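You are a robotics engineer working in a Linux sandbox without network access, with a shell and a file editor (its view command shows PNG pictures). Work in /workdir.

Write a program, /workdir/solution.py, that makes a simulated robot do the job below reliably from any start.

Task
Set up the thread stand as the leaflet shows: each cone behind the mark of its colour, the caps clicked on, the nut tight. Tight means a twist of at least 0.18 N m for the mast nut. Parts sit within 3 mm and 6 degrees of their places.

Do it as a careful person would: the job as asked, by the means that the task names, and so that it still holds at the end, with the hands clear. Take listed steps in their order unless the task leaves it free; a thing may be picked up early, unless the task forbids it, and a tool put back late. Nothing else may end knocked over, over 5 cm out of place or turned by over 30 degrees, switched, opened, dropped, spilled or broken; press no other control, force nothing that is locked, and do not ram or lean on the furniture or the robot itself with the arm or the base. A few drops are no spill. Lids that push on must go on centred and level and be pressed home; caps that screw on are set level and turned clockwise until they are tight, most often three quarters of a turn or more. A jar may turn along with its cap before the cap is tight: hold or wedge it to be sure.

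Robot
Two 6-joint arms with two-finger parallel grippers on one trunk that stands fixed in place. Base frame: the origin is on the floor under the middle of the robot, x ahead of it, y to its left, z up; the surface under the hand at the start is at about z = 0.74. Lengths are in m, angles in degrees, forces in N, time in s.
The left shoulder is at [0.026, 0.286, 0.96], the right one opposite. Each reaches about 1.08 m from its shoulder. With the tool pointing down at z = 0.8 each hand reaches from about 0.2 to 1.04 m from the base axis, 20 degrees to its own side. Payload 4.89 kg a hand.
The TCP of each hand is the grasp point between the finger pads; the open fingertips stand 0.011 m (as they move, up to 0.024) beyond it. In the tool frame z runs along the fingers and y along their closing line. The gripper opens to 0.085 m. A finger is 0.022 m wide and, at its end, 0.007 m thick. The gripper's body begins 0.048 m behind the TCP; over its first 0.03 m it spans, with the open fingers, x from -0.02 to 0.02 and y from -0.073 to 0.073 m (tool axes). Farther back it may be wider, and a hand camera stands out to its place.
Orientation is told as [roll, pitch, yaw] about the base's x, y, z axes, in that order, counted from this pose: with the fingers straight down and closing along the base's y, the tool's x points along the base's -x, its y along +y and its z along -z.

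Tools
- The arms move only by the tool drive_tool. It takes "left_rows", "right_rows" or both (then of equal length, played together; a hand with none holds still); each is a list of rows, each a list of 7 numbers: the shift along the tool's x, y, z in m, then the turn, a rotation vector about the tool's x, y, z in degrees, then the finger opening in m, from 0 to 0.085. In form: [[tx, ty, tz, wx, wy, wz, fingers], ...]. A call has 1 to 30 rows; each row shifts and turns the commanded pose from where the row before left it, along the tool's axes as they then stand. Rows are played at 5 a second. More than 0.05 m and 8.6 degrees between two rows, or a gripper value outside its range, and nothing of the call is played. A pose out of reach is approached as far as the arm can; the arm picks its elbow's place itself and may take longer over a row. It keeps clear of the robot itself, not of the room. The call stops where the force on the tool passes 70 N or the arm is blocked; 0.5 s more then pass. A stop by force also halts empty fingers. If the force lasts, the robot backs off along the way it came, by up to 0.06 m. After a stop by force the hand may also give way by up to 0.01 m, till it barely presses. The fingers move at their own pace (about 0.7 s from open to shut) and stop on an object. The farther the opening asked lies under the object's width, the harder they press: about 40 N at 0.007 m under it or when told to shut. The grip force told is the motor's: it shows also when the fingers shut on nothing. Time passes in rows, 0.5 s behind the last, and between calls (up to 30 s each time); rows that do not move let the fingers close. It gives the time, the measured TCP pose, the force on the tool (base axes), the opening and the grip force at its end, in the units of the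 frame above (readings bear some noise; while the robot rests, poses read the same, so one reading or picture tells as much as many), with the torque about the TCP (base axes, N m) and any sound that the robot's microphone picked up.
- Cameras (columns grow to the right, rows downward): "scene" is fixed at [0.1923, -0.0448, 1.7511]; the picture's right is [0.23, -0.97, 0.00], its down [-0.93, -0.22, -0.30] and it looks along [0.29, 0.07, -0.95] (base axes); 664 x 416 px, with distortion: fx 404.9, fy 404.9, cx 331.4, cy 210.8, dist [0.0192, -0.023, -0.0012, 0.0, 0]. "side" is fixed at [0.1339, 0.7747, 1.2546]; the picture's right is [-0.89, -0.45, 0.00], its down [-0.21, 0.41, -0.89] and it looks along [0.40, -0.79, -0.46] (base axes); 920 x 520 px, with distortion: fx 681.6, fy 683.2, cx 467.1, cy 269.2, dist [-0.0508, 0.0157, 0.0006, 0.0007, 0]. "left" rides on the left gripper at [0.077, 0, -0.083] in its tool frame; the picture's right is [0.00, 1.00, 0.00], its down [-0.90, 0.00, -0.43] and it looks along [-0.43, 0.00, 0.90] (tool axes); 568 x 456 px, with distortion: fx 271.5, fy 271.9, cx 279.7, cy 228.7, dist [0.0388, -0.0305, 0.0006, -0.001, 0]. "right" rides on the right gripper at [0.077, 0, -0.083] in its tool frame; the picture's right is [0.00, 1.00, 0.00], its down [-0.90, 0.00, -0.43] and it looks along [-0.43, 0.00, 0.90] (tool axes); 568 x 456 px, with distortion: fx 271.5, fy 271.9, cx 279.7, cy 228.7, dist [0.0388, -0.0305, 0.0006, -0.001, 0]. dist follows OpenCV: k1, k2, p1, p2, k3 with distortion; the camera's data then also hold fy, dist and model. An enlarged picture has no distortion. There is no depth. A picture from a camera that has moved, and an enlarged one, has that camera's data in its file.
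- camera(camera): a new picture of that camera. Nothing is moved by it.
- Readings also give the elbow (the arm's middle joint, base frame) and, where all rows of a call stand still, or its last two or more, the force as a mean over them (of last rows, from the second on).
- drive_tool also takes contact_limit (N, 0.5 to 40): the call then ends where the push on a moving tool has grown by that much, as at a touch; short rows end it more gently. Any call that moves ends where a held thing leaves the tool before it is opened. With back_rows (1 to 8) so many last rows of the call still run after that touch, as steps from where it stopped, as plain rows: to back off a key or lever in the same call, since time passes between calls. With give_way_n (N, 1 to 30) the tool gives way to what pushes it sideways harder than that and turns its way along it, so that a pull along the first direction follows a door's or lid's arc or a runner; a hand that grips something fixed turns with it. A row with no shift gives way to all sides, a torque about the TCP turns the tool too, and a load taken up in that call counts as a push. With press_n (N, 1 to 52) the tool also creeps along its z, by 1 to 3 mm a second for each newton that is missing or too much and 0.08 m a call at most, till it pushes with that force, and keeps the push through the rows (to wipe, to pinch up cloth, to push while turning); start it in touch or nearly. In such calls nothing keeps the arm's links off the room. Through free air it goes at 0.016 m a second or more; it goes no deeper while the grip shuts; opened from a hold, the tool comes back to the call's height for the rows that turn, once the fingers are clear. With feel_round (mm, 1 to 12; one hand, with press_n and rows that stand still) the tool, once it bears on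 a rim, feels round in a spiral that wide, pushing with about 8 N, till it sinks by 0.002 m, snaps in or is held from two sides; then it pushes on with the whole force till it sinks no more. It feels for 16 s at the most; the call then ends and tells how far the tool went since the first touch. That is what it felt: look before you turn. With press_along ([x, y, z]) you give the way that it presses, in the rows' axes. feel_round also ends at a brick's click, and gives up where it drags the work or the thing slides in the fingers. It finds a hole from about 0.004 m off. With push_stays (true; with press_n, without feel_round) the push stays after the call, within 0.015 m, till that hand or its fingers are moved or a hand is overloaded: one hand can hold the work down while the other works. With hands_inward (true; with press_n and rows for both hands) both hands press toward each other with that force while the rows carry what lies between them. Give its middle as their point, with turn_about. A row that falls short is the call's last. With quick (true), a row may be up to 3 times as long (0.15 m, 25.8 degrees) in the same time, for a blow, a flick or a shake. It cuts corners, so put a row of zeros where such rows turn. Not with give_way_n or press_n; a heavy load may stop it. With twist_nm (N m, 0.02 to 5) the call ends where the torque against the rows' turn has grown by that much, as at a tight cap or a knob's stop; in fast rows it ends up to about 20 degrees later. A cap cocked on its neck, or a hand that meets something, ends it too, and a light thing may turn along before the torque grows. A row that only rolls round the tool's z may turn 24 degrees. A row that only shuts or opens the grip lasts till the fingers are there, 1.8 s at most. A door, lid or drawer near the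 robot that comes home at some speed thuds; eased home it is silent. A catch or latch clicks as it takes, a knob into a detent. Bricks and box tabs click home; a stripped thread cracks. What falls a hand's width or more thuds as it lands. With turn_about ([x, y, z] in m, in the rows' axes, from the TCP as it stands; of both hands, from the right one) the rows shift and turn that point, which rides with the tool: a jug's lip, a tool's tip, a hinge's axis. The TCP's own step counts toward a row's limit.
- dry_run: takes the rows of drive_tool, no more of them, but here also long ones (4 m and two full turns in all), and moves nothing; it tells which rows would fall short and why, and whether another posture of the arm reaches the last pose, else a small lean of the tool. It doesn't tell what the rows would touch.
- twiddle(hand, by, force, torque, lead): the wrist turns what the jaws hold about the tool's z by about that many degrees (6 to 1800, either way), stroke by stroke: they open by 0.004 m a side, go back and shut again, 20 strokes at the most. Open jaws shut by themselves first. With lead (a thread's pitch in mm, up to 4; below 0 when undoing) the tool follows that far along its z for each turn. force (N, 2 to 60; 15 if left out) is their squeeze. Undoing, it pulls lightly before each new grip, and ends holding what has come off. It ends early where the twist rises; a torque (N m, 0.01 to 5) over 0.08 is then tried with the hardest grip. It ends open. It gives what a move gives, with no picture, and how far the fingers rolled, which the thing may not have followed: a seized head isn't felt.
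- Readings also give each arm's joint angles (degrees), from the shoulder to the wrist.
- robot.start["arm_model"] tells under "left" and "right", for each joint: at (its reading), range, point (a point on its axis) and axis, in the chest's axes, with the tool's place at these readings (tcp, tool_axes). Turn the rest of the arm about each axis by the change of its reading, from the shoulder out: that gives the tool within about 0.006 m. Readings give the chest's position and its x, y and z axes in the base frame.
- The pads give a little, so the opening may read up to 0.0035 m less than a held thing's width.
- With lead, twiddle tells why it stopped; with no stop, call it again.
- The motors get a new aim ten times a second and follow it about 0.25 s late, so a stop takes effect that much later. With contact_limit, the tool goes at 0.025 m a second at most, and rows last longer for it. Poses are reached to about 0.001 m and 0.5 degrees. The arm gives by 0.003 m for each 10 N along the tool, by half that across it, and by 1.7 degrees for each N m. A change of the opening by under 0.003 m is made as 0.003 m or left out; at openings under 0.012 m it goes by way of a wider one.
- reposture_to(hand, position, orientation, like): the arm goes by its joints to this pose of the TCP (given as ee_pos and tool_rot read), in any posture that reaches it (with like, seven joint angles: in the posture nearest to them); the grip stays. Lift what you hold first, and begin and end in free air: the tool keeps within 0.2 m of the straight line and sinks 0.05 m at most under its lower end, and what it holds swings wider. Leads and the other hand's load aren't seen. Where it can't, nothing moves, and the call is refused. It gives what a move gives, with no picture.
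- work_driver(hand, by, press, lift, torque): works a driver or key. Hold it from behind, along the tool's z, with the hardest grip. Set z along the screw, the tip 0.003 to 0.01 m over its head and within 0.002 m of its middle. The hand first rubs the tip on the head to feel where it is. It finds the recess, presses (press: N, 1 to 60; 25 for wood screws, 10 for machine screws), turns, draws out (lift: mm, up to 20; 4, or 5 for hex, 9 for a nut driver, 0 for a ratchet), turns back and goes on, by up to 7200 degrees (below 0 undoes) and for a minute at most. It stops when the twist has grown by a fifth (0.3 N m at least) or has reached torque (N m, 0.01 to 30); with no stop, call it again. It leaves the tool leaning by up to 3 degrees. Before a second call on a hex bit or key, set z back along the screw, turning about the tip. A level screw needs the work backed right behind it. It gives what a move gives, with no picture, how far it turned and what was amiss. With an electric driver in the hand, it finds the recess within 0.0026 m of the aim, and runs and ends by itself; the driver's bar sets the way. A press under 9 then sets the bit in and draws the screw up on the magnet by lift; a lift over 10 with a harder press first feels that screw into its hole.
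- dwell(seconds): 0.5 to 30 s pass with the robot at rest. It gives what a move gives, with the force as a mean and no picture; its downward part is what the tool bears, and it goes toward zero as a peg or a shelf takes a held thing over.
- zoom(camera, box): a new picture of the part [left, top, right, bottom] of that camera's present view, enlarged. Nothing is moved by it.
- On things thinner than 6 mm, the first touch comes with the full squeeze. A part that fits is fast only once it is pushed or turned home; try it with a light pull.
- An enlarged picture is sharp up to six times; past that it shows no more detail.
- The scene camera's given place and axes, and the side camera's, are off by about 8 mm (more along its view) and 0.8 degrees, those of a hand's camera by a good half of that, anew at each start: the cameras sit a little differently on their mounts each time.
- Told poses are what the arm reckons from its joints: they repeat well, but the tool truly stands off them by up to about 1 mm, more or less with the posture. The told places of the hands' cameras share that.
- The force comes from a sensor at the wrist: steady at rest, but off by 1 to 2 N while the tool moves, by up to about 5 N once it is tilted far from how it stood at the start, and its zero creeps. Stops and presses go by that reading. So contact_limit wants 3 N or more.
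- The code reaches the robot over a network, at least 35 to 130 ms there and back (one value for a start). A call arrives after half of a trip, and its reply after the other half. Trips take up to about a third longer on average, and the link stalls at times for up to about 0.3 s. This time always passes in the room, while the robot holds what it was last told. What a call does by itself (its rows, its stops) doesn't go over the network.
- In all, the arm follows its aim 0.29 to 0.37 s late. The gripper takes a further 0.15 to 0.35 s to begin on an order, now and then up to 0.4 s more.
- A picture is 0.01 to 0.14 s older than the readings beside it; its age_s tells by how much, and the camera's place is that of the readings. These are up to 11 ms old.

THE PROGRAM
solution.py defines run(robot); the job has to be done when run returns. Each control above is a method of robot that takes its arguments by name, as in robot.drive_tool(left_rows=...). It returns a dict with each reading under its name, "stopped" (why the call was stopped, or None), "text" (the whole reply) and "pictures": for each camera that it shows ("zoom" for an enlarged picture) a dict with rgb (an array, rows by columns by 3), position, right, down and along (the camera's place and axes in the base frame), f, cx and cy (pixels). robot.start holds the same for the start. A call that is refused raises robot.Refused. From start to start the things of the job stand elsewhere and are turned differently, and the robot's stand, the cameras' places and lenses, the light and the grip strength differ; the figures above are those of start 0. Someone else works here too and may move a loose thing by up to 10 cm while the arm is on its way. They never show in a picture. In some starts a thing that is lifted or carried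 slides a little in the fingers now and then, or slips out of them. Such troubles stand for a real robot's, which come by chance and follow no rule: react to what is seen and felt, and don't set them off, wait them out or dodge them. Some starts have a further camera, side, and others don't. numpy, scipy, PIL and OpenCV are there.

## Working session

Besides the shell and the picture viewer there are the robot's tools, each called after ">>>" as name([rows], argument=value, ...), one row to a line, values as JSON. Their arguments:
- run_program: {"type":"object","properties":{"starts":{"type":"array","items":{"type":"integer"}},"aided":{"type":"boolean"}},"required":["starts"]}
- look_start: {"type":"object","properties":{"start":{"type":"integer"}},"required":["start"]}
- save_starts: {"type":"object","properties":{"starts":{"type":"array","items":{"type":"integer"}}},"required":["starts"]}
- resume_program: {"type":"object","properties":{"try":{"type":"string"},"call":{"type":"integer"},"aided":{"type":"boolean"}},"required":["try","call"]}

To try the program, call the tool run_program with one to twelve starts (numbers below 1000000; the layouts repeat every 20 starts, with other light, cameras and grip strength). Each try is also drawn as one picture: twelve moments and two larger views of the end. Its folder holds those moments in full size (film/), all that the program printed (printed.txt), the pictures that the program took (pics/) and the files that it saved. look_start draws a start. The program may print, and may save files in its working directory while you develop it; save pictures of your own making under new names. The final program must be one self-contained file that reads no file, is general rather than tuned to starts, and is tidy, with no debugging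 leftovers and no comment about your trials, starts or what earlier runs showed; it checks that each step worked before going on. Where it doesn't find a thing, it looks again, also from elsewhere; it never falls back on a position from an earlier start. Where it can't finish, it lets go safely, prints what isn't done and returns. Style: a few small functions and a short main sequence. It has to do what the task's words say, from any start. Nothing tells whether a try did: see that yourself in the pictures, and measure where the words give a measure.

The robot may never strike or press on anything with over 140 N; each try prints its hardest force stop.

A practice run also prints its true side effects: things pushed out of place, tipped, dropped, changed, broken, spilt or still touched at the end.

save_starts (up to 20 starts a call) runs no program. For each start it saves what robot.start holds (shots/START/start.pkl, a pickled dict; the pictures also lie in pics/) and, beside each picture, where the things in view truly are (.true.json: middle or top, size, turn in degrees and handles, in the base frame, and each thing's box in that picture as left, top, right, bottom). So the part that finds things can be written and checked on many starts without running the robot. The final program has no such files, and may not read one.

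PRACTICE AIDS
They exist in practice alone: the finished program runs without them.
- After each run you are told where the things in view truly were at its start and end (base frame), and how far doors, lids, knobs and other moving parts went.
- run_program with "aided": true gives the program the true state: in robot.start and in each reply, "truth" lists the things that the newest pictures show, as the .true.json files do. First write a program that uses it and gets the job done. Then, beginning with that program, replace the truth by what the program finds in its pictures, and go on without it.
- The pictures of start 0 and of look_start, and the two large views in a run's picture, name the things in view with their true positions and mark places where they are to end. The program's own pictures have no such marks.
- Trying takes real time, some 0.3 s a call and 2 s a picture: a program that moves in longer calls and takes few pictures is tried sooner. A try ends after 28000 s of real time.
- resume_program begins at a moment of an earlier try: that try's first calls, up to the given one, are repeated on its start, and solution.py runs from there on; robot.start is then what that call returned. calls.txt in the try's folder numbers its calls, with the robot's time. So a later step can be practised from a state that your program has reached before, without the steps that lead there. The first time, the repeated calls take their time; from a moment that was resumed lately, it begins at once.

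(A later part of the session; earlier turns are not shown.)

```bash
cd /workdir; cat dev/f_job.py | sed -n 331,600p
```

```text
def fitting_yaw(arm, bench, step):
    """The hand's yaw with the most room on the stand, with the camera outward if it may be."""
    end = raised(bench.stand @ step.seat, step.entry - free_way(arm, step))
    inward = wrap(heading(bench.stand) + (180 if step.seat[0, 3] > 0 else 0))
    yaws = np.array(grip_yaws(arm.kind, end, inward))
    hand = gripper_skin(arm.kind.width * MM + 2 * MARGIN)
    costs = bench.crowding([carry(tool_for(arm, end, yaw), hand[np.hypot(*hand[:, :2].T) > 0.014]) for yaw in yaws])
    return yaws[np.argmin(costs + 0.1 * np.abs(yaws - inward))]


def look_beside(arm, bench, step, yaw):
    """Brings the held part beside its mate, clear of the camera's sight, and gives a wide picture from there."""
    seat = bench.stand @ step.seat
    beside = raised(tool_for(arm, seat, yaw), bench.top() + 0.015 - seat[2, 3]) @ frame([-0.035, 0, 0])
    travel(arm, bench, shifted(beside, -0.075 * bench.stand[:3, 1] * (arm.kind is BAR)))
    return arm.look()


def sight_mate(arm, bench, step, yaw):
    """Measures the stand, the held part and its mate's top."""
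    view = look_beside(arm, bench, step, yaw)
    if stand_gone(view, bench.stand) or not bench.sight_stand(view, bench.stand, 0.6):
        find_stand(arm, bench)
        bench.sight_stand(look_beside(arm, bench, step, yaw), bench.stand, 0.6)
    sight_held(arm)
    if awkward(arm.kind, arm.held):
        raise Setback(f"the {arm.kind.name} has turned in the fingers")
    top = raised(bench.stand @ step.seat, step.entry)
    view = arm.zoom(carry(top, corners([Box(30, 30, -25, 15)])))
    fixed = step.mate in (PIN_END, SOCKET)
    spread = (0.7, 0.7, 0.4, 0.05, 0.05, 0.05) if fixed else (1.5, 1.5, 0.7, 0.7, 0.7, 2)
    measured, share = fit(view, step.mate, top, spread, (bench.on_stand() if fixed else []) + arm.load())
    return measured if share > 0.5 else top


def sink(arm, over, way, touch):
    """Feels down to `way` below the pose `over`, and gives how far below it the tool got."""
    arm.lower(arm.pose[2, 3] - over[2, 3] + way, touch)
    return over[2, 3] - arm.pose[2, 3]


def enter(arm, bench, step):
    """Leads the held part onto its mate, and gives the tool's height at which it is home."""
    yaw = fitting_yaw(arm, bench, step)
    top = sight_mate(arm, bench, step, yaw)
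    over, way = tool_for(arm, top, yaw), free_way(arm, step)
    arm.move(raised(over, arm.pose[2, 3] - over[2, 3]), raised(over, 0.016))
    arm.move(shifted(arm.pose, top[:3, 3] + UP * 0.004 - carry(arm.pose, arm.held[:3, 3])))
    touch, least = (4, 0.0025) if arm.kind is NUT else (12, min(0.4 * step.entry, 0.01))
    bench.fitter = arm
    depth = sink(arm, over, way, touch)
    if depth < least and bench.misses:
        arm.press(9, feel_round=4)
        depth = sink(arm, over, way, touch)
    if depth < least:
        bench.misses += 1
        raise Setback(f"the {arm.kind.name} missed the {step.mate.name}")
    if arm.kind is NUT and depth > way - MM:
        arm.held = hub(NUT, arm.held) @ frame(turn=(0, 180, 0)) @ frame(-middle(NUT))
        raise Setback("the nut meets no thread, so it must be upside down")
    return over[2, 3] - step.entry


def click_on(arm):
    """Presses the cap until it is heard to snap on, and tells whether it did."""
    for rows in (6, 15, 30):
        if not arm.clicked:
            arm.press(52, rows)
    return arm.clicked


def push_home(arm, home):
    for force in (15, 30, 50):
        arm.press(force)
        if arm.pose[2, 3] < home + 0.001:
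            return
    raise Setback(f"the {arm.kind.name} does not go home")


def steady_bar(helper, bar):
    """Straddles one end of the guide bar, leaning outward, so that it stays parallel to the base."""
    yaw = min(grip_yaws(BAR, bar), key=lambda yaw: helper.side * yaw)
    fork = tool_pose(carry(bar, [0, 0, 0.005]), yaw) @ frame([0.12, 0, 0], (0, -50, 0)) @ frame([0, 0, -0.01])
    helper.opening = 0.06
    helper.move(raised(fork @ frame([0, 0, -0.06]), 0.06), fork @ frame([0, 0, -0.04]), fork)
    helper.fingers(BAR.width * MM + 0.002)


def tighten(arm, slack):
    """Turns the gripped nut in small steps and tells whether the twist rose for good over the idle reading `slack`."""
    twists = []
    for _ in range(26):
        arm.roll(8)
        twists.append(arm.twist() - slack)
        if twists[-1] > 1.5 * NUT_TWIST or min(twists[-2:]) > NUT_TWIST and len(twists) > 1:
            return True
    return np.median(twists[-6:]) > 0.85 * NUT_TWIST


def run_down(arm, bench, grip):
    """Turns the nut stroke by stroke until it is snug, then tight, and tells whether it got so."""
    snug = False
    for _ in range(24):
        arm.fingers(NUT.width * MM + 1.5 * MARGIN)
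        arm.roll(yaw_of(arm.pose) - STROKE_YAW)
        arm.move(tool_pose(grip, STROKE_YAW))
        slack = arm.twist()
        arm.fingers(0)
        if arm.gap < NUT.width * MM - 0.003:
            bench.fitter = None
            raise Setback("the nut is not on the stud")
        if snug and tighten(arm, slack):
            return True
        snug = arm.roll(yaw_of(arm.pose) + STROKE_YAW, NUT_LEAD, twist_nm=0.1)
    return False


def screw_down(arm, helper, bench, step):
    """Screws the nut on while the other hand steadies the bar."""
    grip = carry(bench.stand @ step.seat, UP * hang(NUT))
    arm.move(tool_pose(grip + UP * 0.04, yaw_of(arm.pose)))
    try:
        steady_bar(helper, turned(bench.stand @ bench.fitted[step.number - 1][1], UP * MAST_PLAY / 4))
        if not run_down(arm, bench, grip):
            bench.doubtful.append("the nut did not get tight")
    finally:
        arm.fingers(NUT.width * MM + 2 * MARGIN)
        helper.fingers(0.06)
        helper.move(helper.pose @ frame([0, 0, -0.05]))
        park(helper)
        arm.rise(grip[2] + 0.05)


def seated(arm, bench, step):
    """Whether the part is seen in its place, from the hand's side or else from another."""
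    seat, spread = bench.stand @ step.seat, (1.5, 1.5, 2, 1, 1, 1.5 if step.kind.period else 0.01)
    for swing in (0, 40, -80):
        if swing:
            arm.move(tool_pose(arm.pose[:3, 3], yaw_of(arm.pose) - swing * np.sign(yaw_of(arm.pose))))
        view = arm.zoom(carry(seat, corners(step.kind.solids)))
        pose, share = fit(view, step.kind, seat, spread, bench.on_stand())
        if share > 0.5 and np.linalg.norm(pose[:3, 3] - seat[:3, 3]) < 0.0035 and angle_between(seat, pose) < 6:
            return True
    return False


# ---------------------------------------------------------------- the job

def partner(arms, arm):
    return arms[arm is arms[0]]


def over_seat(bench, step):
    return tool_pose(carry(bench.stand @ step.seat, UP * (step.entry + hang(step.kind) + 0.01)))


def take(arms, bench, step):
    """The arm best placed for it takes up the likeliest part, tumbled ones first, or else what stands in its way."""
    def effort(part, arm):
        to_part = arm.overreach(tool_pose(centre(part)[:3, 3] + UP * 0.1))[0]
        to_seat = arm.overreach(over_seat(bench, step))[0]
        tries = sum(other is arm and apart(place, centre(part)) < 0.03 for other, place in bench.visits)
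        way = 0.02 * (apart(part.pose, bench.stand @ step.seat) - arm.side * part.pose[1, 3])
        emptied = (part.kind is RACK) * (bool(bench.grips) - len(bench.visits) / 2)
        return (30 * max(to_part, 0) + 0.5 * (to_seat > 0) + max(to_part, to_seat, -0.1) + way
                + 0.3 * (tries + emptied) + 0.2 * bench.in_order(part.pose) - part.score)

    if not candidates(bench, step.kind):
        raise Setback(f"no {step.kind.name} was found")
    part, arm = min(itertools.product(candidates(bench, step.kind), arms), key=lambda pair: effort(*pair))
    bench.visits.append((arm, centre(part)))
    park(partner(arms, arm))
    try:
        pick(arm, bench, part, step.kind)
    except Hemmed as hemmed:
        pick(arm, bench, hemmed.neighbour, hemmed.neighbour.kind)
    return arm


def fetch(arms, bench, step):
    """The arm that holds the step's part ready; by way of the table it is stood up, or passed to the other hand."""
    for _ in range(6):
        arm = next((arm for arm in arms if arm.kind), None) or take(arms, bench, step)
        mine, other = (hand.overreach(over_seat(bench, step))[0] for hand in (arm, partner(arms, arm)))
        if arm.kind is not step.kind or mine > max(other, 0):
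            put_down(arm, bench, arms)
        elif awkward(arm.kind, arm.held) or bench.misses > 2:
            put_down(arm, bench, [arm])
        else:
            return arm
    raise Setback(f"no good grip on the {step.kind.name} was had")


def install(arm, bench, step):
    """Puts the held part on its mate, presses it home where it is a push fit, and lets go."""
    arm.clicked = False
    home = enter(arm, bench, step)
    if step.kind is CAP and not click_on(arm):
        bench.doubtful.append("a cap was not heard to click")
    if step.kind in (FOOT, ROD, BAR):
        push_home(arm, home)
    let_go(arm, bench)


def confirm(arms, bench, step):
    """Counts the step as done, unless its part is not in its place but lies about."""
    in_place = seated(bench.fitter, bench, step)
    bench.fitted[step.number:] = [(step.kind, step.seat)]
    if not in_place:
        search(arms, bench, step.kind)
        needed = sum(later.kind is step.kind for later in steps(bench.colours)[step.number + 1:])
        if sum(part.kind is step.kind and part.score > 0.65 for part in bench.loose) > needed:
            bench.fitted, bench.fitter = bench.fitted[:-1], None
            raise Setback(f"the {step.kind.name} is not in its place")
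        bench.doubtful.append(f"a {step.kind.name} was not seen to sit right")


def assemble(arms, bench, step, attempt):
    """One step of the leaflet, or what is left of it after a setback."""
    holding = any(arm.kind for arm in arms)
    if attempt == 0:
        bench.begin_step()
    elif not holding and not bench.fitter:
        search(arms, bench, step.kind)
    if holding or not bench.fitter:
        install(fetch(arms, bench, step), bench, step)
    if step.kind is NUT:
        screw_down(bench.fitter, partner(arms, bench.fitter), bench, step)
    confirm(arms, bench, step)


def persist(arms, bench, action, *arguments):
    """Repeats the action after setbacks, with the hands drawn up first."""
    for attempt in range(14):
        try:
            for arm in arms if attempt else []:
                arm.rise(bench.top() + 0.025 + arm.hang(arm.pose))
                if attempt % 3 == 0:
                    park(arm)
            return action(arms, bench, *arguments, attempt)
        except (Setback, arms[0].robot.Refused, ValueError, cv2.error) as setback:
            print("Setback:", setback)
    raise Setback("too many setbacks")


def withdraw(arms, bench, attempt):
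    for arm in arms:
        if arm.kind:
            put_down(arm, bench, [arm])
        park(arm)


def run(robot):
    arms, bench = [Arm(robot, "left", 1), Arm(robot, "right", -1)], Bench()
    with contextlib.suppress(Setback):
        persist(arms, bench, get_bearings)
        for step in steps(bench.colours):
            persist(arms, bench, assemble, step)
    with contextlib.suppress(Setback):
        persist(arms, bench, withdraw)
    undone = [f"{step.kind.name} not fitted" for step in steps(bench.colours or THREAD_COLOURS)[len(bench.fitted):]]
    print("; ".join(undone + bench.doubtful) or "The thread stand is set up.")
```

```bash
cd /workdir; cat dev/e_bench.py; sed -n 48,192p dev/c_vision.py
```

```text
# ---------------------------------------------------------------- what is where

Part = namedtuple("Part", "kind pose score doubt")
LOOSE_KINDS = [*CONES.values(), CUSHION, HOLDER, CAP, RACK, BAR, NUT]
RACK_SPACE = [Box(110, 56, 0, 24), Box(86, 22, 0, 120)]
ELBOW_ROOM, STAND_MATCH = 16 * MM, 0.75
FOOTPRINT = np.vstack([circle(0, 0, radius, 0.005)[:, :3] for radius in np.arange(0.005, 0.06, 0.01)])
FUNNEL = np.vstack([circle(0, 0, radius, radius / 2 - 0.025, 90)[:, :3] for radius in np.arange(0.06, 0.2, 0.015)])


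def centre(part):
    return hub(part.kind, part.pose)


def among(part, parts):
    return any(other is part for other in parts)


def clash(a, b):
    """Whether two finds would take up the same room."""
    return distance(a.kind.solids, a.pose, carry(b.pose, skin(b.kind.solids))).min() < -3.5 * MM


class Bench:
    """All that is known of the table: the stand, the leaflet, the loose parts and those fitted so far."""

    def __init__(self):
        self.table, self.stand, self.leaflet, self.colours = TABLE_GUESS, None, None, None
        self.loose, self.fitted, self.places, self.doubtful = [], [], [], []
        self.surveys = 0
        self.begin_step()

    def begin_step(self):
        self.stray = None  # the kind that may have tumbled
        self.fitter = None  # the arm that has led the step's part to its mate
        self.misses = 0  # how often the part has missed its mate in this grip
        self.visits, self.grips = [], []  # the tries to take the part: (arm, place) pairs and the tool's poses

    def on_stand(self):
        return [(kind.solids, self.stand @ seat) for kind, seat in self.fitted]

    def fixtures(self, *stand_solids):
        return self.on_stand() + [(stand_solids, self.stand), (LEAFLET, self.leaflet @ LEAFLET_LEAN)]

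    def spaces(self, parts):
        return [(RACK_SPACE if part.kind is RACK else part.kind.solids, part.pose) for part in parts]

    def top(self):
        """The height that a carried thing has to clear."""
        tops = [carry(pose, corners(solids))[:, 2].max() for solids, pose in self.on_stand()]
        return max([self.table + PIN_TOP * MM] + tops)

    def crowding(self, clouds, *but, room=ELBOW_ROOM):
        """For each cloud of points, how badly it intrudes on the room round other things (square millimetres)."""
        things = self.spaces(part for part in self.loose if not among(part, but)) + self.fixtures(*STAND.solids, SLAB)
        points, owners = np.vstack(clouds), np.repeat(np.arange(len(clouds)), [len(cloud) for cloud in clouds])
        total = np.zeros(len(clouds))
        for solids, pose in things:
            bounds = carry(pose, corners(solids))
            near = np.flatnonzero(points[:, 2] < bounds[:, 2].max() + room)
            for axis in (0, 1):
                near = near[np.abs(points[near, axis] - bounds[:, axis].mean()) < np.ptp(bounds[:, axis]) + room]
            for group in [[solid] for solid in solids] if pose is self.stand else [solids]:
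                worst = np.zeros(len(clouds))
                np.maximum.at(worst, owners[near], room - distance(group, pose, points[near]))
                total += (worst / MM) ** 2
        return total

    def taken(self, view, kind, pose):
        """Whether a find is really a drawing on the leaflet, a piece of the stand or a piece of a cone."""
        cones = [part for part in self.loose if part.kind in CONES.values() and kind not in CONES.values()]
        covers = self.spaces(cones) + self.fixtures(SLAB)
        return any(view.sample(view.silhouette(*cover), pose[:3, 3] + UP * 0.005)[0] for cover in covers)

    def gone(self, view, part):
        """Whether the view shows that the part's colour has left its place."""
        probes = outline_probes(view, part.kind, part.pose, centre(part)[2, 3])
        if probes is None or not view.inside(view.project(carry(part.pose, corners(part.kind.solids)))).all():
            return False
        spots = carry(part.pose, probes[0][1])
        bare, seen = view.sample(view.colours["table"], spots)
        return seen.mean() > 0.7 and bare.sum() > 0.6 * seen.sum()

    def sight_stand(self, view, guess, least=STAND_MATCH):
        """Takes the stand's pose from its edges near the guess, and tells whether enough of them match."""
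        fitted = [(kind.solids, guess @ seat) for kind, seat in self.fitted]
        stand, share = fit(view, STAND, guess, (2, 2, 0.3, 0.02, 0.02, 1), fitted)
        if share > least:
            self.stand = stand
        return share > least

    def follow_stand(self, view):
        """Looks for the stand round its last place, and tells whether it was found."""
        score, stand = spot_moved_stand(view, self.stand, self.colours)
        return score > 0.45 and self.sight_stand(view, stand)

    def strays(self, view):
        """For each part of the stray kind in a wide picture, the (score, pose) pairs of how it may stand or lie."""
        if self.stray is None:
            return []
        lookalikes = [SLAB] if self.stray.colour in ("white", "grey") else MARKS
        known = self.spaces(part for part in self.loose if part.kind is not self.stray)
        known += self.fixtures(*STAND.solids, *lookalikes) + [(LEAFLET_FRINGE, self.leaflet @ LEAFLET_LEAN)]
        finds = spot_tumbled(view, self.stray, self.floor_at, known)
        return [likely for likely in finds if self.credible(view, *likely[0])]

    def floor_at(self, point):
        """The height of what a part would rest on there: the slab or the table."""
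        on_slab = (np.abs(carry(inv(self.stand), point)) < SLAB.half)[:2].all()
        return self.table + on_slab * SLAB_TOP * MM

    def in_order(self, pose):
        """Whether a part at that pose stands upright on the table."""
        return upright(pose) and self.floor_at(pose[:3, 3]) == self.table

    def credible(self, view, score, pose):
        """No find lies within a fitted part; one far from all else may be the floor and has to match well."""
        body = carry(pose, skin(self.stray.solids))
        free = all(distance(*fitted, body).min() > -7 * MM for fitted in self.on_stand())
        near = np.linalg.norm(self.places - pose[:3, 3], axis=1).min() < 0.14
        return free and (near or score > 0.78 and on_table(view, pose, 0.65))

    def note(self, view, kind, score, pose):
        """Keeps a find, unless the same part has been seen better."""
        part = Part(kind, pose, score, apart(pose, view.pose) + 0.3 * view.eye[2])
        rivals = [other for other in self.loose
                  if other.kind is kind and (apart(centre(other), centre(part)) < 0.024 or clash(other, part))]
        if all(part.doubt - part.score < other.doubt - other.score for other in rivals):
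            self.forget(*rivals)
            self.loose.append(part)

    def observe(self, view):
        """Brings the loose parts and the stand up to date with a wide picture."""
        if stand_gone(view, self.stand):
            self.follow_stand(view)
        self.loose = [part._replace(doubt=part.doubt + 0.02) for part in self.loose if not self.gone(view, part)]
        for kind in LOOSE_KINDS:
            for score, pose in spot(view, kind, self.table):
                if not self.taken(view, kind, pose):
                    self.note(view, kind, score, pose)
        for likely in self.strays(view):
            self.note(view, self.stray, *likely[0])

    def forget(self, *parts):
        self.loose = [other for other in self.loose if not among(other, parts)]

    def pin_down(self, part, *earlier):
        """Keeps a part that was measured from near, in place of earlier finds of it and of all that it rules out."""
        self.forget(*earlier, *(other for other in self.loose if other.kind is not RACK and clash(part, other)))
        self.loose.append(part)
        return part

    def free_places(self, arms):
        """The roomiest places near the hands that lie well within the arms' reach."""
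        tools = [tool_pose(place + UP * 0.1) for place in self.places]
        strain = np.array([max(arm.overreach(tool)[0] for arm in arms) for tool in tools])
        way = np.array([min(apart(arm.pose, tool) for arm in arms) for tool in tools])
        near, around = (self.crowding([place + points for place in self.places]) for points in (FOOTPRINT, FUNNEL))
        return self.places[np.argsort(30 * near + around + 20000 * np.maximum(strain + 0.08, 0) + 100 * way)[:8]]


def park(arm):
    aside = tool_pose([0.42, arm.side * 0.48, 1.1])
    if np.abs(arm.pose - aside).max() > 0.02:
        arm.rise(1.05)
        arm.opening = arm.opening if arm.kind else WIDE_OPEN
        arm.move(aside)


def overview(arm, bench):
    """Wide pictures of the arm's side of the table and of its middle, from other places each time."""
    views, shift = [], 0.04 * np.sin(bench.surveys * np.array([2.1, 1.3, 0]))
    for x, y, lean in ((0.42, 0.33, 10), (0.62, 0.32, 0), (0.8, 0.34, 0), (0.62, 0, 0), (0.45, 0, 0)):
        arm.move(tool_pose(shift + (x, arm.side * y, 1.1), 0, lean))
        views.append(arm.look())
    return views


def calibrate(arm, stand):
    """Learns how the camera sits on the hand from five views of the stand; gives the stand's pose and the views."""
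    views = []
    for yaw, lean in ((0, 0), (-80, 0), (-40, 22), (40, 22), (80, 0)):
        target = carry(stand, [0, 0, SLAB_TOP * MM])
        tool = turned(tool_pose((0, 0, 0), yaw), lean * np.cross(unit((target - arm.shoulder) * (1, 1, 0)), UP))
        sight = carry(tool, [-0.3, 0, 0.95])
        arm.move(arm.pulled_in(shifted(tool, target + sight * 0.29 / sight[2] - carry(tool, arm.mount[:3, 3]))))
        views.append(arm.look())
    error, stand, share = calibration(views, [spot_stand_near(view, stand)[1] for view in views])
    if share < STAND_MATCH or np.linalg.norm(error[:3, 3]) > 0.025 or np.linalg.norm(turn_of(error)) > 2.5:
        raise Setback("the views of the stand disagree")
    arm.mount_error = error
    return stand, views


def grid_within(points, z):
    """Places that are surely on the table, since things stand on all sides of them."""
    (near, right, _), (far, left, _) = np.min(points, axis=0), np.max(points, axis=0)
    return np.array([(x, y, z) for x in np.linspace(near + 0.06, far - 0.05, 14) for y in np.linspace(right, left, 30)])


def get_bearings(arms, bench, attempt):
    """Surveys the table with both hands and calibrates their cameras."""
    overviews, close_views, heights, bench.surveys = [], [], [], attempt
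    for arm in arms:
        park(arm)
    for arm in arms:
        views = overview(arm, bench)
        score, stand = spot_stand(views, TABLE_GUESS)
        if score < 0.45:
            raise Setback("the stand was not found")
        bench.stand, close = calibrate(arm, stand)
        park(arm)
        for view in views:
            view.pose = view.told @ arm.mount_error
        overviews, close_views, heights = overviews + views, close, heights + [bench.stand[2, 3]]
    bench.table = np.mean(heights)
    bench.colours = mark_colours(close_views, bench.stand)
    bench.leaflet = spot_leaflet(overviews, bench.table)[1]
    for view in overviews:
        bench.observe(view)
    inland = [part.pose for part in bench.loose if any(on_table(view, part.pose, 0.65) for view in overviews)]
    bench.places = grid_within([pose[:3, 3] for pose in [bench.stand] + inland], bench.table)


def search(arms, bench, kind):
    """Looks the table over again with both hands, also for parts of that kind that have tumbled."""
    bench.stray, bench.surveys = kind, bench.surveys + 1
    for arm in arms:
        park(arm)
    for arm in arms:
        for view in overview(arm, bench):
            bench.observe(view)
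        park(arm)


def find_stand(arm, bench):
    """Looks down from several sides for a stand that has been moved."""
    for x, y in ((0.07, 0), (0.07, -0.12), (0.07, 0.12), (-0.03, 0), (0.17, 0)):
        arm.rise(1.1)
        arm.move(arm.pulled_in(tool_pose([bench.stand[0, 3] + x, bench.stand[1, 3] + y, 1.1])))
        if bench.follow_stand(arm.look()):
            return
    raise Setback("the stand has been moved and was not found")
        for points, filled in sorted(shapes, key=lambda shape: -np.linalg.norm(shape[0].mean(0))):
            if points[:, 2].min() > 0.02:
                cv2.fillConvexPoly(mask, cv2.convexHull(np.int32(self.pixels(points) * 8)), int(filled), shift=3)
        return mask

    def patch(self, kind, pose):
        """Where the part would show its colour; the rod's bright shank mirrors the table only while it stands."""
        return self.silhouette(kind.solids, pose, () if kind is ROD and tilt(pose) > 30 else kind.blank)

    @cached_property
    def clear(self):
        """The pixels that no blocker covers."""
        covered = sum(self.silhouette(*blocker) for blocker in self.blockers)
        return cv2.dilate(covered, np.ones((9, 9), np.uint8)) == 0

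    @cached_property
    def glare(self):
        return cv2.GaussianBlur(self.rgb, (0, 0), 0.8).min(2) > 247

    @cached_property
    def tones(self):
        """Log brightness, red over green and green over blue, each against the bare table near by."""
        log = np.log(cv2.GaussianBlur(np.float32(self.rgb), (0, 0), 0.8) + 8)
        tones = np.dstack([log.mean(2), log[..., 0] - log[..., 1], log[..., 1] - log[..., 2]])
        small = tones[::4, ::4]
        pixels = np.stack(np.mgrid[:self.size[1]:4, :self.size[0]:4][::-1], -1)
        spots = self.hit(pixels, TABLE_GUESS).reshape(small.shape)
        brownish = (small[..., 1:].sum(2) > 0.08) & (small[..., 0] > 4.2)
        likely = brownish & (np.abs(spots[..., 0] - 0.58) < 0.26) & (np.abs(spots[..., 1]) < 0.6)
        table = usual = np.median(small[likely] if likely.sum() > 200 else small.reshape(-1, 3), axis=0)
        for slack in (1.3, 1, 1):
            alike = (np.abs(small - table) < slack * np.array([0.22, 0.05, 0.05])).all(2)
            bare = np.float32(alike & ~self.glare[::4, ::4])[..., None]
            blurred = cv2.GaussianBlur(np.dstack([small * bare, bare]), (0, 0), 7)
            table = (blurred[..., :3] + 0.003 * usual) / (blurred[..., 3:] + 0.003)
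        return tones - cv2.resize(table, tuple(map(int, self.size)))

    @cached_property
    def colours(self):
        light, red, yellow = np.moveaxis(self.tones, -1, 0)
        warm = red + yellow
        plain = (np.abs(red + 0.1) < 0.2) & (np.abs(yellow + 0.13) < 0.22)
        masks = dict(white=plain & (light > -0.06) & (warm - 0.25 * np.minimum(light, 0.3) < -0.14) | self.glare,
                     dark=plain & ((light < -0.05) & (warm < -0.15) | (light < -0.33) & (warm < -0.02)),
                     red=(red > 0.33) & (yellow < 0.15),
                     orange=(yellow > 0.13) & (red > -0.03) & (red < 0.5) & (warm > 0.22),
                     wood=(yellow > 0.06) & (np.abs(red) < 0.2),
                     table=(np.abs(light) < 0.25) & (np.abs(red) < 0.07) & (np.abs(yellow) < 0.06) & ~self.glare,
                     yellow=(yellow > 0.25) & (red > -0.25) & (red < 0.1),
                     green=(red < -0.27) & (yellow > 0.03),
                     teal=(red < -0.35) & (yellow < 0.03) & (yellow > -0.32),
                     blue=(red < -0.25) & (yellow < -0.33))
        masks["grey"] = masks["white"] | masks["dark"]
        masks["mark"] = np.any([masks[colour] for colour in THREAD_COLOURS], axis=0)
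        return {name: mask & self.clear for name, mask in masks.items()}

    def sample(self, mask, points):
        """The mask's value at the points, and whether they are in sight."""
        pixels = np.round(self.project(points)).astype(int)
        u, v = np.moveaxis(np.clip(pixels, 0, self.size - 1), -1, 0)
        seen = self.inside(pixels) & self.clear[v, u]
        return mask[v, u] & seen, seen

    def shows(self, kind, pose):
        return self.sample(self.clear, carry(pose, corners(kind.solids)))[1].mean() > 0.9

    def blobs(self, colour, least=8, within=True):
        """The pixels of each patch of that colour."""
        _, labels, stats, _ = cv2.connectedComponentsWithStats(np.uint8(self.colours[colour] & within))
        return [np.argwhere(labels[y:y + h, x:x + w] == i)[:, ::-1] + (x, y)
                for i, (x, y, w, h, area) in enumerate(stats) if i and area >= least]


# ---------------------------------------------------------------- finding things by colour

def agreement(views, probes, poses):
    """For each pose, how well its probes (colour, points, weight) land on their colours."""
    score = 0
    for colour, points, weight in probes:
        spots = points @ poses[:, :3, :3].transpose(0, 2, 1) + poses[:, None, :3, 3]
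        hits, seen = np.sum([view.sample(view.colours[colour], spots) for view in views], axis=(0, 3))
        score = score + weight * hits / np.maximum(seen, 0.8 * len(points))
    return score


def slide(views, probes, pose, span, swing=0):
    """(score, pose): the best pose within `span` and `swing` degrees of the given one, on its level."""
    for shrink in (1, 1 / 3, 1 / 9):
        steps = np.linspace(-1, 1, 7) * shrink
        spins = [turned(pose, UP * angle) for angle in (steps * swing if swing else [0])]
        poses = np.repeat(spins, 49, axis=0)
        offsets = np.tile(list(itertools.product(steps, steps)), (len(spins), 1))
        poses[:, :2, 3] += offsets * span
        scores = agreement(views, probes, poses)
        best = np.argmax(scores - 1e-3 * np.linalg.norm(offsets, axis=1))
        pose = poses[best]
    return scores[best], pose


def best_of(views, probes, poses, span, swing):
    """(score, pose): the likeliest of the poses, refined."""
    seeds = np.argsort(-agreement(views, probes, np.array(poses)))[:4]
    return max((slide(views, probes, poses[i], span, swing) for i in seeds), key=lambda found: found[0])


def outline_probes(view, kind, pose, height):
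    """Probes within and just round the outline that the part would show; None if it would be out of sight."""
    body = view.patch(kind, pose)
    thin, thick = (cv2.getStructuringElement(cv2.MORPH_ELLIPSE, (n, n)) for n in (3, 9))
    probes = []
    for mask, weight in ((cv2.erode(body, thin), 1), (cv2.dilate(body, thick) - cv2.dilate(body, thin), -1)):
        pixels = cv2.findNonZero(mask)
        if pixels is None:
            return None
        pixels = pixels[np.random.default_rng(0).integers(len(pixels), size=120)]
        probes.append((kind.colour, carry(inv(pose), view.hit(pixels, height)), weight))
    return probes


def long_axis(points):
    """Heading along which the points spread most."""
    along = np.linalg.eigh(np.cov(points[:, :2].T))[1][:, 1]
    return np.degrees(np.arctan2(along[1], along[0]))


def size_ratio(view, kind, pose, blob):
    return len(blob) / max(view.silhouette(kind.solids, pose).sum(), 1)


def spot(view, kind, floor, least=0.76):
    """(score, pose) of each part of that kind that stands upright on the level `floor` in a wide picture."""
    found, height = [], floor + middle(kind)[2]
    for blob in view.blobs(kind.colour):
        spots = view.hit(blob, height)
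        pose = frame([*spots.mean(0)[:2], floor], UP * (long_axis(spots) if kind.period else 0))
        if not in_work_area(pose) or not 0.35 < size_ratio(view, kind, pose, blob) < 2.2:
            continue
        for span in (0.02, 0.008, 0.003):
            probes = outline_probes(view, kind, pose, height)
            score, pose = slide([view], probes, pose, span, span * 400 if kind.period else 0) if probes else (0, pose)
        if score > least and view.shows(kind, pose):
            found.append((score, pose))
    return found
```

```bash
cd /workdir; cat dev/d_arm.py; cat runs/046_start187/printed.txt; wc -l runs/046_start187/calls.txt; cat dev/build.sh; cat tmp/hook.py
```

```text
# ---------------------------------------------------------------- the arms

class Setback(Exception):
    """Something went wrong that may be tried again."""


DOWN = np.diag([-1.0, 1, -1, 1])
WIDE_OPEN, MOST_YAW, NEAREST = 0.085, 118, 0.23


def tool_pose(position, yaw=0, lean=0):
    """Fingers down; a lean lays the hand over toward its yaw and so raises the camera."""
    return frame(position, UP * yaw) @ frame(turn=(0, lean, 0)) @ DOWN


def yaw_of(tool):
    return heading(tool @ DOWN)


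def rows_between(start, goal, opening, stride):
    """Rows of drive_tool for a straight move; the wrist never turns through the back."""
    turns = np.array([turn_of(start @ DOWN), turn_of(goal @ DOWN)])
    way, angle = np.linalg.norm(goal[:3, 3] - start[:3, 3]), np.linalg.norm(turns[1] - turns[0])
    count = int(max(way / 0.045, angle / 8) / stride) + 1
    poses = [frame((1 - t) * start[:3, 3] + t * goal[:3, 3], (1 - t) * turns[0] + t * turns[1]) @ DOWN
             for t in np.linspace(0, 1, count + 1)]
    steps = [inv(a) @ b for a, b in zip(poses, poses[1:])]
    return [[*step[:3, 3].tolist(), *turn_of(step).tolist(), float(opening)] for step in steps]


class Arm:
    """One arm with its gripper and its camera."""

    def __init__(self, robot, name, side):
        self.robot, self.name, self.side = robot, name, side
        self.shoulder = np.array([0.06, side * 0.42, 0.96])
        self.read(robot.start)
        self.opening = WIDE_OPEN
        picture = robot.start["pictures"][name]
        self.lens = View(picture, self.pose, carry(inv(self.pose), picture["position"]))
        self.mount, self.mount_error = inv(self.pose) @ self.lens.told, np.eye(4)
        self.kind = self.held = None
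        self.clicked = False

    def read(self, reply):
        turn = Rotation.from_euler("xyz", reply[self.name + "_tool_rot"], degrees=True).as_rotvec(degrees=True)
        self.pose = frame(reply[self.name + "_ee_pos"], turn) @ DOWN
        self.gap = min(reply[self.name + "_finger_gap"], WIDE_OPEN)
        self.reply = reply

    def wrist_joints(self, tool):
        """Where the wrist's three joints would lie, from the hand inward."""
        last = carry(tool, [0, 0, -WRIST])
        across = unit(np.cross(UP, last - self.shoulder))
        second = last - 0.1 * unit(np.cross(tool[:3, 2], across))
        return last, second, second + 0.127 * self.side * across

    def overreach(self, tool):
        """How far the pose lies too far out or too near the trunk or the other arm, and the level way back."""
        last, second, _ = np.array(self.wrist_joints(tool)) - self.shoulder
        beyond = np.linalg.norm(second[:2]) - np.sqrt(max(0.805 ** 2 - second[2] ** 2, 0))
        within, outward = NEAREST - np.linalg.norm(last[:2]), unit(last * (1, 1, 0))
        across = -self.side * last[1] - 0.63 - 0.8 * max(last[0] - 0.29, 0)
        limits = (beyond, -outward), (within, outward), (across, np.array([0, self.side, 0]))
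        return max(limits, key=lambda limit: limit[0])

    def pulled_in(self, tool):
        beyond, inward = self.overreach(tool)
        return shifted(tool, max(beyond, 0) * inward)

    def reaches(self, *goals):
        """Whether the arm can go through the poses."""
        return (all(self.overreach(goal)[0] < 0.03 for goal in goals) and
                "fall short" not in self.robot.dry_run(**{self.name + "_rows": self.rows(*goals, stride=6)})["text"])

    def bulk(self, tool, opening):
        """Points all over the gripper and the wrist's joints at that pose."""
        joints = [joint + WRIST_JOINT for joint in self.wrist_joints(tool)[1:]]
        return np.vstack([carry(tool, gripper_skin(opening))] + joints)

    def play(self, rows, **options):
        """Plays rows and tells why they were stopped, if they were."""
        for first in range(0, len(rows), 30):
            self.read(self.robot.drive_tool(**{self.name + "_rows": rows[first:first + 30]}, **options))
            sounds = " ".join(line for line in self.reply["text"].splitlines() if line.startswith("heard"))
            self.clicked |= "snap" in sounds or "click" in sounds
            if self.reply["stopped"]:
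                break
        return self.reply["stopped"]

    def still(self, count):
        return [[0.0] * 6 + [float(self.opening)]] * count

    def rows(self, *goals, stride=1):
        return [row for a, b in zip((self.pose, *goals), goals) for row in rows_between(a, b, self.opening, stride)]

    def move(self, *goals, slack=0.006):
        """Goes through the poses, in free air."""
        for way in (goals, goals[-1:], goals[-1:]):
            stopped = self.play(self.rows(*way) + self.still(2))
            self.check_hold()
            miss = np.linalg.norm(self.pose[:3, 3] - goals[-1][:3, 3])
            stopped = stopped or np.linalg.norm(self.reply[self.name + "_force"]) > 15
            if stopped or miss < 0.0025:
                break
        if stopped or miss > slack:
            raise Setback(f"the {self.name} arm was held up")

    def feel_to(self, goal, touch):
        """Goes slowly to the pose and tells whether a push of `touch` newtons ended that early."""
        stopped = self.play(self.rows(goal), contact_limit=touch)
        self.check_hold()
        return bool(stopped)

    def lower(self, depth, touch):
        return self.feel_to(raised(self.pose, -depth), touch)

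    def rise(self, height):
        self.move(self.pulled_in(raised(self.pose, max(height - self.pose[2, 3], 0))), slack=0.03)

    def press(self, force, rows=5, **options):
        self.play(self.still(rows), press_n=force, press_along=(-self.pose[2, :3]).tolist(), **options)
        self.check_hold()

    def roll(self, angle, lead=0, **options):
        """Turns the hand clockwise, sinking by `lead` a turn."""
        count = int(abs(angle) / 23.5) + 1
        row = [0, 0, lead * angle / 360 / count, 0, 0, float(angle / count), self.opening]
        return self.play([row] * count, **options)

    def twist(self):
        return self.reply[self.name + "_ft_torque"][2]

    def fingers(self, opening):
        self.opening = float(np.clip(opening, 0, WIDE_OPEN))
        self.play(self.still(1))

    def check_hold(self):
        if self.kind and self.gap < self.opening + 1.5 * MM:
            name, self.kind, self.held = self.kind.name, None, None
            raise Setback(f"the {name} left the fingers")

    def hang(self, tool):
        """How far the fingers, or what they hold, would stand below the TCP at that pose."""
        points = np.vstack([[0, 0, 0.03], carry(self.held, corners(self.kind.solids))]) if self.kind else [[0, 0, 0.03]]
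        return max(0.03, tool[2, 3] - carry(tool, points)[:, 2].min())

    def view(self, picture, load=()):
        return View(picture, self.pose, self.mount[:3, 3], self.mount_error, [(gripper(self.gap), self.pose), *load])

    def load(self):
        return [(self.kind.solids, self.pose @ self.held)] if self.kind else []

    def look(self):
        return self.view(self.robot.camera(camera=self.name)["pictures"][self.name], self.load())

    def zoom(self, points):
        """An enlarged picture round the points."""
        wide = self.lens
        pixels = wide.pixels(carry(inv(self.pose @ self.mount @ self.mount_error), points))
        half = wide.size / 2 * np.clip(((np.ptp(pixels, axis=0) + 30) / wide.size).max(), 0.17, 1)
        centre = np.clip((pixels.min(0) + pixels.max(0)) / 2, half, wide.size - half)
        box = [int(round(edge)) for edge in (*(centre - half), *(centre + half))]
        return self.view(self.robot.zoom(camera=self.name, box=box)["pictures"]["zoom"])
Setback: the cushion left the fingers
Setback: the cushion stood on its edge
Setback: no cushion where it seemed to be
Setback: no cushion where it seemed to be
Setback: the cushion left the fingers
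Setback: no cushion where it seemed to be
Setback: no cushion where it seemed to be
Setback: the cushion stood on its edge
Setback: no cushion where it seemed to be
Setback: no cushion was found
Setback: no cushion was found
Setback: no cushion where it seemed to be
Setback: no cushion where it seemed to be
Setback: the cushion stood on its edge
Setback: no cushion was found
Setback: no cushion where it seemed to be
Setback: no cushion where it seemed to be
Setback: no cushion where it seemed to be
Setback: no cushion where it seemed to be
cushion not fitted; holder not fitted; holder not fitted; holder not fitted; holder not fitted; yellow cone not fitted; green cone not fitted; red cone not fitted; blue cone not fitted; cap not fitted; cap not fitted; cap not fitted; cap not fitted; mast foot not fitted; mast rod not fitted; guide bar not fitted; nut not fitted; a cushion was not seen to sit right
727 runs/046_start187/calls.txt
#!/bin/bash
# build.sh final | build.sh [STOP_AT [RESUME]]
cd /workdir
cat dev/a_geom.py dev/b_parts.py dev/c_vision.py dev/d_arm.py dev/e_bench.py dev/f_job.py > solution.py
if [ "$1" != final ]; then
 echo "STOP_AT=${1:-99}; RESUME='$2'; KEEP=${KEEP:-1}; TRACE=[n for n in 'pick enter calibrate seated screw_down put_down find_stand search take'.split() if n in globals()]" >> solution.py
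 cat dev/z_debug.py >> solution.py
fi
python3 -c "import ast;ast.parse(open('solution.py').read())" && wc -l solution.py
_install = install; _done = set()
def install(arm, bench, step):
    spots = {1: (87, -12), 13: (10, -27), 14: (-87, -28), 19: (-8, -29)}
    if step.number in spots and step.number not in _done:
        _done.add(step.number); kind = arm.kind
        p = carry(bench.stand, MM * np.array([*spots[step.number], SLAB_TOP]))
        tool = tool_pose(p + UP * (hang(kind) + (0.01 if step.number == 1 else 0.07)), wrap(heading(bench.stand) + 90, 180))
        if step.number > 1: tool = raised(tool, 0.06 if step.number < 19 else 0.13)
        travel(arm, bench, raised(tool, 0.03)); arm.feel_to(tool, 4)
        log("DROP", kind.name, pp(arm.pose))
        arm.fingers(kind.width * MM + 0.012); arm.kind = arm.held = None
        raise Setback(f"the {kind.name} was let fall")
    return _install(arm, bench, step)
```

```bash
cd /workdir; cat dev/z_debug.py; ls runs/046_start187/pics | wc -l; ls runs/046_start187/film; head -c 1500 runs/046_start187/calls.txt; echo; grep -n -i "left the\|stopped" runs/046_start187/calls.txt | head
```

```text
# ======================= DEV ONLY =======================
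import pickle, time, traceback, os
from PIL import Image
np.set_printoptions(precision=2, suppress=True, linewidth=200)
_LOG = open("log.txt", "w"); _N = [0]; _CAL = [bool(RESUME)]; _T0 = time.time()
def log(*a):
    print(f"[{_N[0]}|{time.time()-_T0:.0f}s]", *a, file=_LOG, flush=True)
def pp(p): return f"({p[0,3]*1000:.1f},{p[1,3]*1000:.1f},{p[2,3]*1000:.1f}|{np.round(turn_of(p),1)})"
class _Robot:
    def __init__(s, r): s._r = r; s.start = r.start; s.Refused = r.Refused; s.truth = r.start.get("truth")
    def __getattr__(s, name):
        f = getattr(s._r, name)
        def call(**kw):
            _N[0] += 1
            if time.time() - _T0 > 2700: log("TIME CAP"); raise KeyboardInterrupt
            r = f(**kw)
            if r.get("truth"): s.truth = r["truth"]
            if name == "dry_run":
                if "fall short" in r["text"]: log("dry", r["text"][:150])
            elif name not in ("camera", "zoom"):
                h = kw.get("hand") or ("left" if "left_rows" in kw else "right")
                rows = kw.get(h + "_rows", [])
                opt = {k: v for k, v in kw.items() if not k.endswith("rows")}
                extra = [l for l in r["text"].split("\n") if not l.startswith(("left_", "right_", "chest", "time", "left joints", "right joints"))]
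                log("  ", name[:5], h[0], len(rows), opt or "", "t", r.get("time"), r.get(h + "_ee_pos"), r.get(h + "_tool_rot"), "F", r.get(h + "_force"),
                    "gap", r.get(h + "_finger_gap"), r.get(h + "_grip_force"), "Tq", r.get(h + "_ft_torque"), "STOP" if r["stopped"] else "", " / ".join(e for e in extra if e.strip() and not e.startswith("Played"))[:400])
            return r
        return call
_fit = fit; _QUIET = [False]; _BEST = {}
def fit(view, kind, guess, spread, *a, **k):
    views = [view]; pose, share = _fit(view, kind, guess, spread, *a, **k)
    others = k.get("others", a[0] if a else ())
    if kind is OPEN_PADS or (kind is STAND and not _CAL[0]): return pose, share
    if _QUIET[0]:
        log("   hyp %.2f tilt %.0f head %.0f" % (share, tilt(pose), heading(pose, 2)))
        if share <= _BEST.get(_N[0], 0): return pose, share
        _BEST[_N[0]] = share
    log("fit", kind.name, "share", round(float(share), 2), pp(pose), "d", pp(inv(guess) @ pose))
    v = views[-1]; im = v.rgb.copy()
    try:
        for u in v.project(carry(pose, visible_edges(v, kind, pose, others)[:, :3])):
            cv2.circle(im, tuple(int(x * 16) for x in u), 14, (255, 0, 255), -1, cv2.LINE_AA, 4)
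        tag = f"f{_N[0]:03d}{kind.name.split()[-1][:3]}"
        Image.fromarray(im).save(tag + ".jpg", quality=85)
        if KEEP:
            for v in views:
                for key in ("clear", "tones", "colours"): v.__dict__.pop(key, None)
            pickle.dump(([dict(v.__dict__, blockers=[([n for n, k in _ALL.items() if k.solids is b[0]] + [None])[0:1] + [b[1]] for b in v.blockers], gap=getattr(v, "gap", 0)) for v in views], kind.name, guess, spread, pose, share, [([n for n, k in _ALL.items() if k.solids is o[0]][0], o[1]) for o in others]), open(tag + ".pkl", "wb"))
    except Exception as e: log("drawfail", e)
    return pose, share
_move = Arm.move
def _m(self, *goals, **k):
    r = _move(self, *goals, **k)
    d, w = (self.pose[:3, 3] - goals[-1][:3, 3]) * 1000, turn_of(self.pose @ inv(goals[-1]))
    if np.abs(d).max() > 0.6 or np.abs(w).max() > 0.3: log("      off goal", np.round(d, 1), np.round(w, 1))
    return r
Arm.move = _m
_view = Arm.view
def _v(self, *a):
    v = _view(self, *a); v.gap = self.gap; return v
Arm.view = _v
def _trace(name):
    f = globals()[name]
    def g(*a, **k):
        log(">", name, *[getattr(x, "name", None) or getattr(getattr(x, "kind", None), "name", "") for x in a])
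        try: return f(*a, **k)
        except Setback as e:
            if not getattr(e, "seen", 0): log("SETBACK", e)
            e.seen = 1; raise
    globals()[name] = g
_ALL = {k.name: k for k in [*LOOSE_KINDS, FOOT, ROD, STAND]}
def _dump(arms, bench):
    return dict(arms=[{k: (v.name if k == "kind" and v else v) for k, v in a.__dict__.items() if k not in ("robot", "reply", "lens")} | dict(lens=dict(a.lens.__dict__, blockers=[])) for a in arms],
                bench=dict(bench.__dict__, stray=None, fitter=None, misses=0, visits=[], grips=[], loose=[(p.kind.name, *p[1:]) for p in bench.loose], fitted=[(k.name, s) for k, s in bench.fitted]), n=_N[0])
def _restore(robot, S):
    arms = []
    for d in S["arms"]:
        a = Arm.__new__(Arm); a.__dict__.update(d); a.robot = robot; a.lens = View.__new__(View); a.lens.__dict__.update(d['lens']); a.kind = _ALL.get(a.kind); arms.append(a)
    b = Bench(); b.__dict__.update(S["bench"]); b.loose = [Part(_ALL[p[0]], *p[1:]) for p in b.loose]; b.fitted = [(_ALL[k], s) for k, s in b.fitted]
    _N[0] = S["n"]
    return arms, b
_assemble = assemble
def assemble(arms, bench, step, attempt):
    k = step.number; _CAL[0] = True
    if k >= STOP_AT: raise KeyboardInterrupt
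    pickle.dump(_dump(arms, bench), open(f"state{k:02d}{'_%d' % attempt if attempt else ''}.pkl", "wb"))
    log("==== STEP", k, step.kind.name, "try", attempt, "loose:", " ".join(f"{p.kind.name[:3]}{p.pose[0,3]*100:.0f},{p.pose[1,3]*100:.0f}{'' if upright(p.pose) else 'L'}" for p in bench.loose))
    return _assemble(arms, bench, step, attempt)
for _n in TRACE: _trace(_n)
_choose = choose_grip
def choose_grip(*a):
    t = time.time(); g = _choose(*a); log("grip", np.round(g[:3], 3), "crowd %.0f" % a[1].crowding([g.room], a[2])[0], "%.1fs" % (time.time() - t)); return g
_measure = measure
def measure(arm, bench, part, kind, guesses, doubt):
    _QUIET[0] = len(guesses) > 2
    try: ps = _measure(arm, bench, part, kind, guesses, doubt); p = ps[0]
    finally: _QUIET[0] = False
    log("measured", kind.name, len(guesses), "hub", np.round(hub(kind, p)[:3, 3] * 1000, 1), "tilt %.1f head %.1f" % (tilt(p), heading(p, 2)), _truth(arm.robot, hub(kind, p)))
    return ps
def _truth(robot, pose):
    if not robot.truth: return ""
    t = min((t for t in robot.truth if "centre" in t), key=lambda t: np.linalg.norm(np.array(t["centre"]) - pose[:3, 3]))
    return "TRUE " + str({k: v for k, v in t.items() if k not in ("box", "handles", "top")})
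def _drop(arm, bench, rng):
    kind, here = arm.kind, arm.pose[:3, 3]
    xy = here[:2] + unit(bench.stand[:2, 3] - here[:2]) * rng.uniform(0, 0.03) + rng.normal(0, 0.015, 2)
    if kind in (FOOT, ROD): xy = here[:2] + unit(here[:2] - bench.stand[:2, 3]) * 0.09
    lean = rng.choice([-35, 15, 50]) * (0.2 if kind is BAR else 1)
    travel(arm, bench, tool_pose([*xy, bench.table + hang(kind) + rng.uniform(0.06, 0.14)], yaw_of(arm.pose), lean))
    log("DROP", kind.name, pp(arm.pose)); o = arm.opening
    arm.fingers(WIDE_OPEN); arm.kind = arm.held = None
    raise Setback(f"the {kind.name} was let fall")
import builtins
def print(*a, **k):
    if k: return builtins.print(*a, **k)
    log("PRINT", *a)
    if "Setback" not in str(a[0]): builtins.print(str(" ".join(map(str, a)))[:120])
_run = run
def run(robot):
    global get_bearings, steps, Arm, Bench
    robot = _Robot(robot)
    try:
        if RESUME:
            arms, bench = _restore(robot, pickle.load(open(RESUME, "rb")))
            for step in steps(bench.colours)[len(bench.fitted):]: persist(arms, bench, assemble, step)
            withdraw(arms, bench, 0); print("The thread stand is set up.")
        else: _run(robot)
    except KeyboardInterrupt: pass
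    except Exception: log(traceback.format_exc()); print(traceback.format_exc()[-120:])
    log("END")
542
00_0s.png
01_35s.png
02_94s.png
03_138s.png
04_197s.png
05_283s.png
06_443s.png
07_608s.png
08_754s.png
09_884s.png
10_1094s.png
11_1265s.png
1 1.3 s drive_tool
2 4.1 s drive_tool
3 5.6 s drive_tool
4 8.3 s drive_tool
5 10.2 s drive_tool
6 10.3 s camera
7 12.5 s drive_tool
8 12.6 s camera
9 14.7 s drive_tool
10 14.8 s camera
11 17.7 s drive_tool
12 17.8 s camera
13 19.8 s drive_tool
14 19.9 s camera
15 23.5 s drive_tool
16 23.6 s camera
17 26.9 s drive_tool
18 27.1 s camera
19 29.4 s drive_tool
20 29.5 s camera
21 32.8 s drive_tool
22 33.0 s camera
23 35.3 s drive_tool
24 35.4 s camera
25 42.0 s drive_tool
26 45.7 s drive_tool
27 47.6 s drive_tool
28 47.8 s camera
29 49.9 s drive_tool
30 50.0 s camera
31 52.1 s drive_tool
32 52.2 s camera
33 55.1 s drive_tool
34 55.2 s camera
35 57.2 s drive_tool
36 57.5 s camera
37 61.2 s drive_tool
38 61.3 s camera
39 64.7 s drive_tool
40 64.8 s camera
41 67.1 s drive_tool
42 67.2 s camera
43 70.5 s drive_tool
44 70.6 s camera
45 73.0 s drive_tool
46 73.1 s camera
47 79.7 s drive_tool
48 83.0 s drive_tool
49 93.7 s drive_tool
50 93.8 s camera
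51 94.7 s zoom
52 95.2 s dry_run
53 97.9 s drive_tool
54 98.0 s zoom
55 99.4 s drive_tool
56 101.0 s drive_tool
57 103.2 s drive_tool
58 108.1 s drive_tool
59 108.2 s camera
60 108.4 s zoom
61 108.8 s zoom
62 110.3 s drive_tool
63 111.7 s drive_tool
64 115.2 s drive_tool
65 116.5 s drive_tool
66 118.2 s drive_tool
67 118.4 s zoom
68 122.8 s drive_tool
69 122.9 s camera
70 123.7 s zoom
71 124.4 s dry_run
72 127.2 s drive_tool
73 127.3 s zoom
74 128.7 s drive_tool
75 130.1 s drive_tool
76 132.2 s drive_tool
77 136.4 s drive_tool
78 138.4 s dri
```

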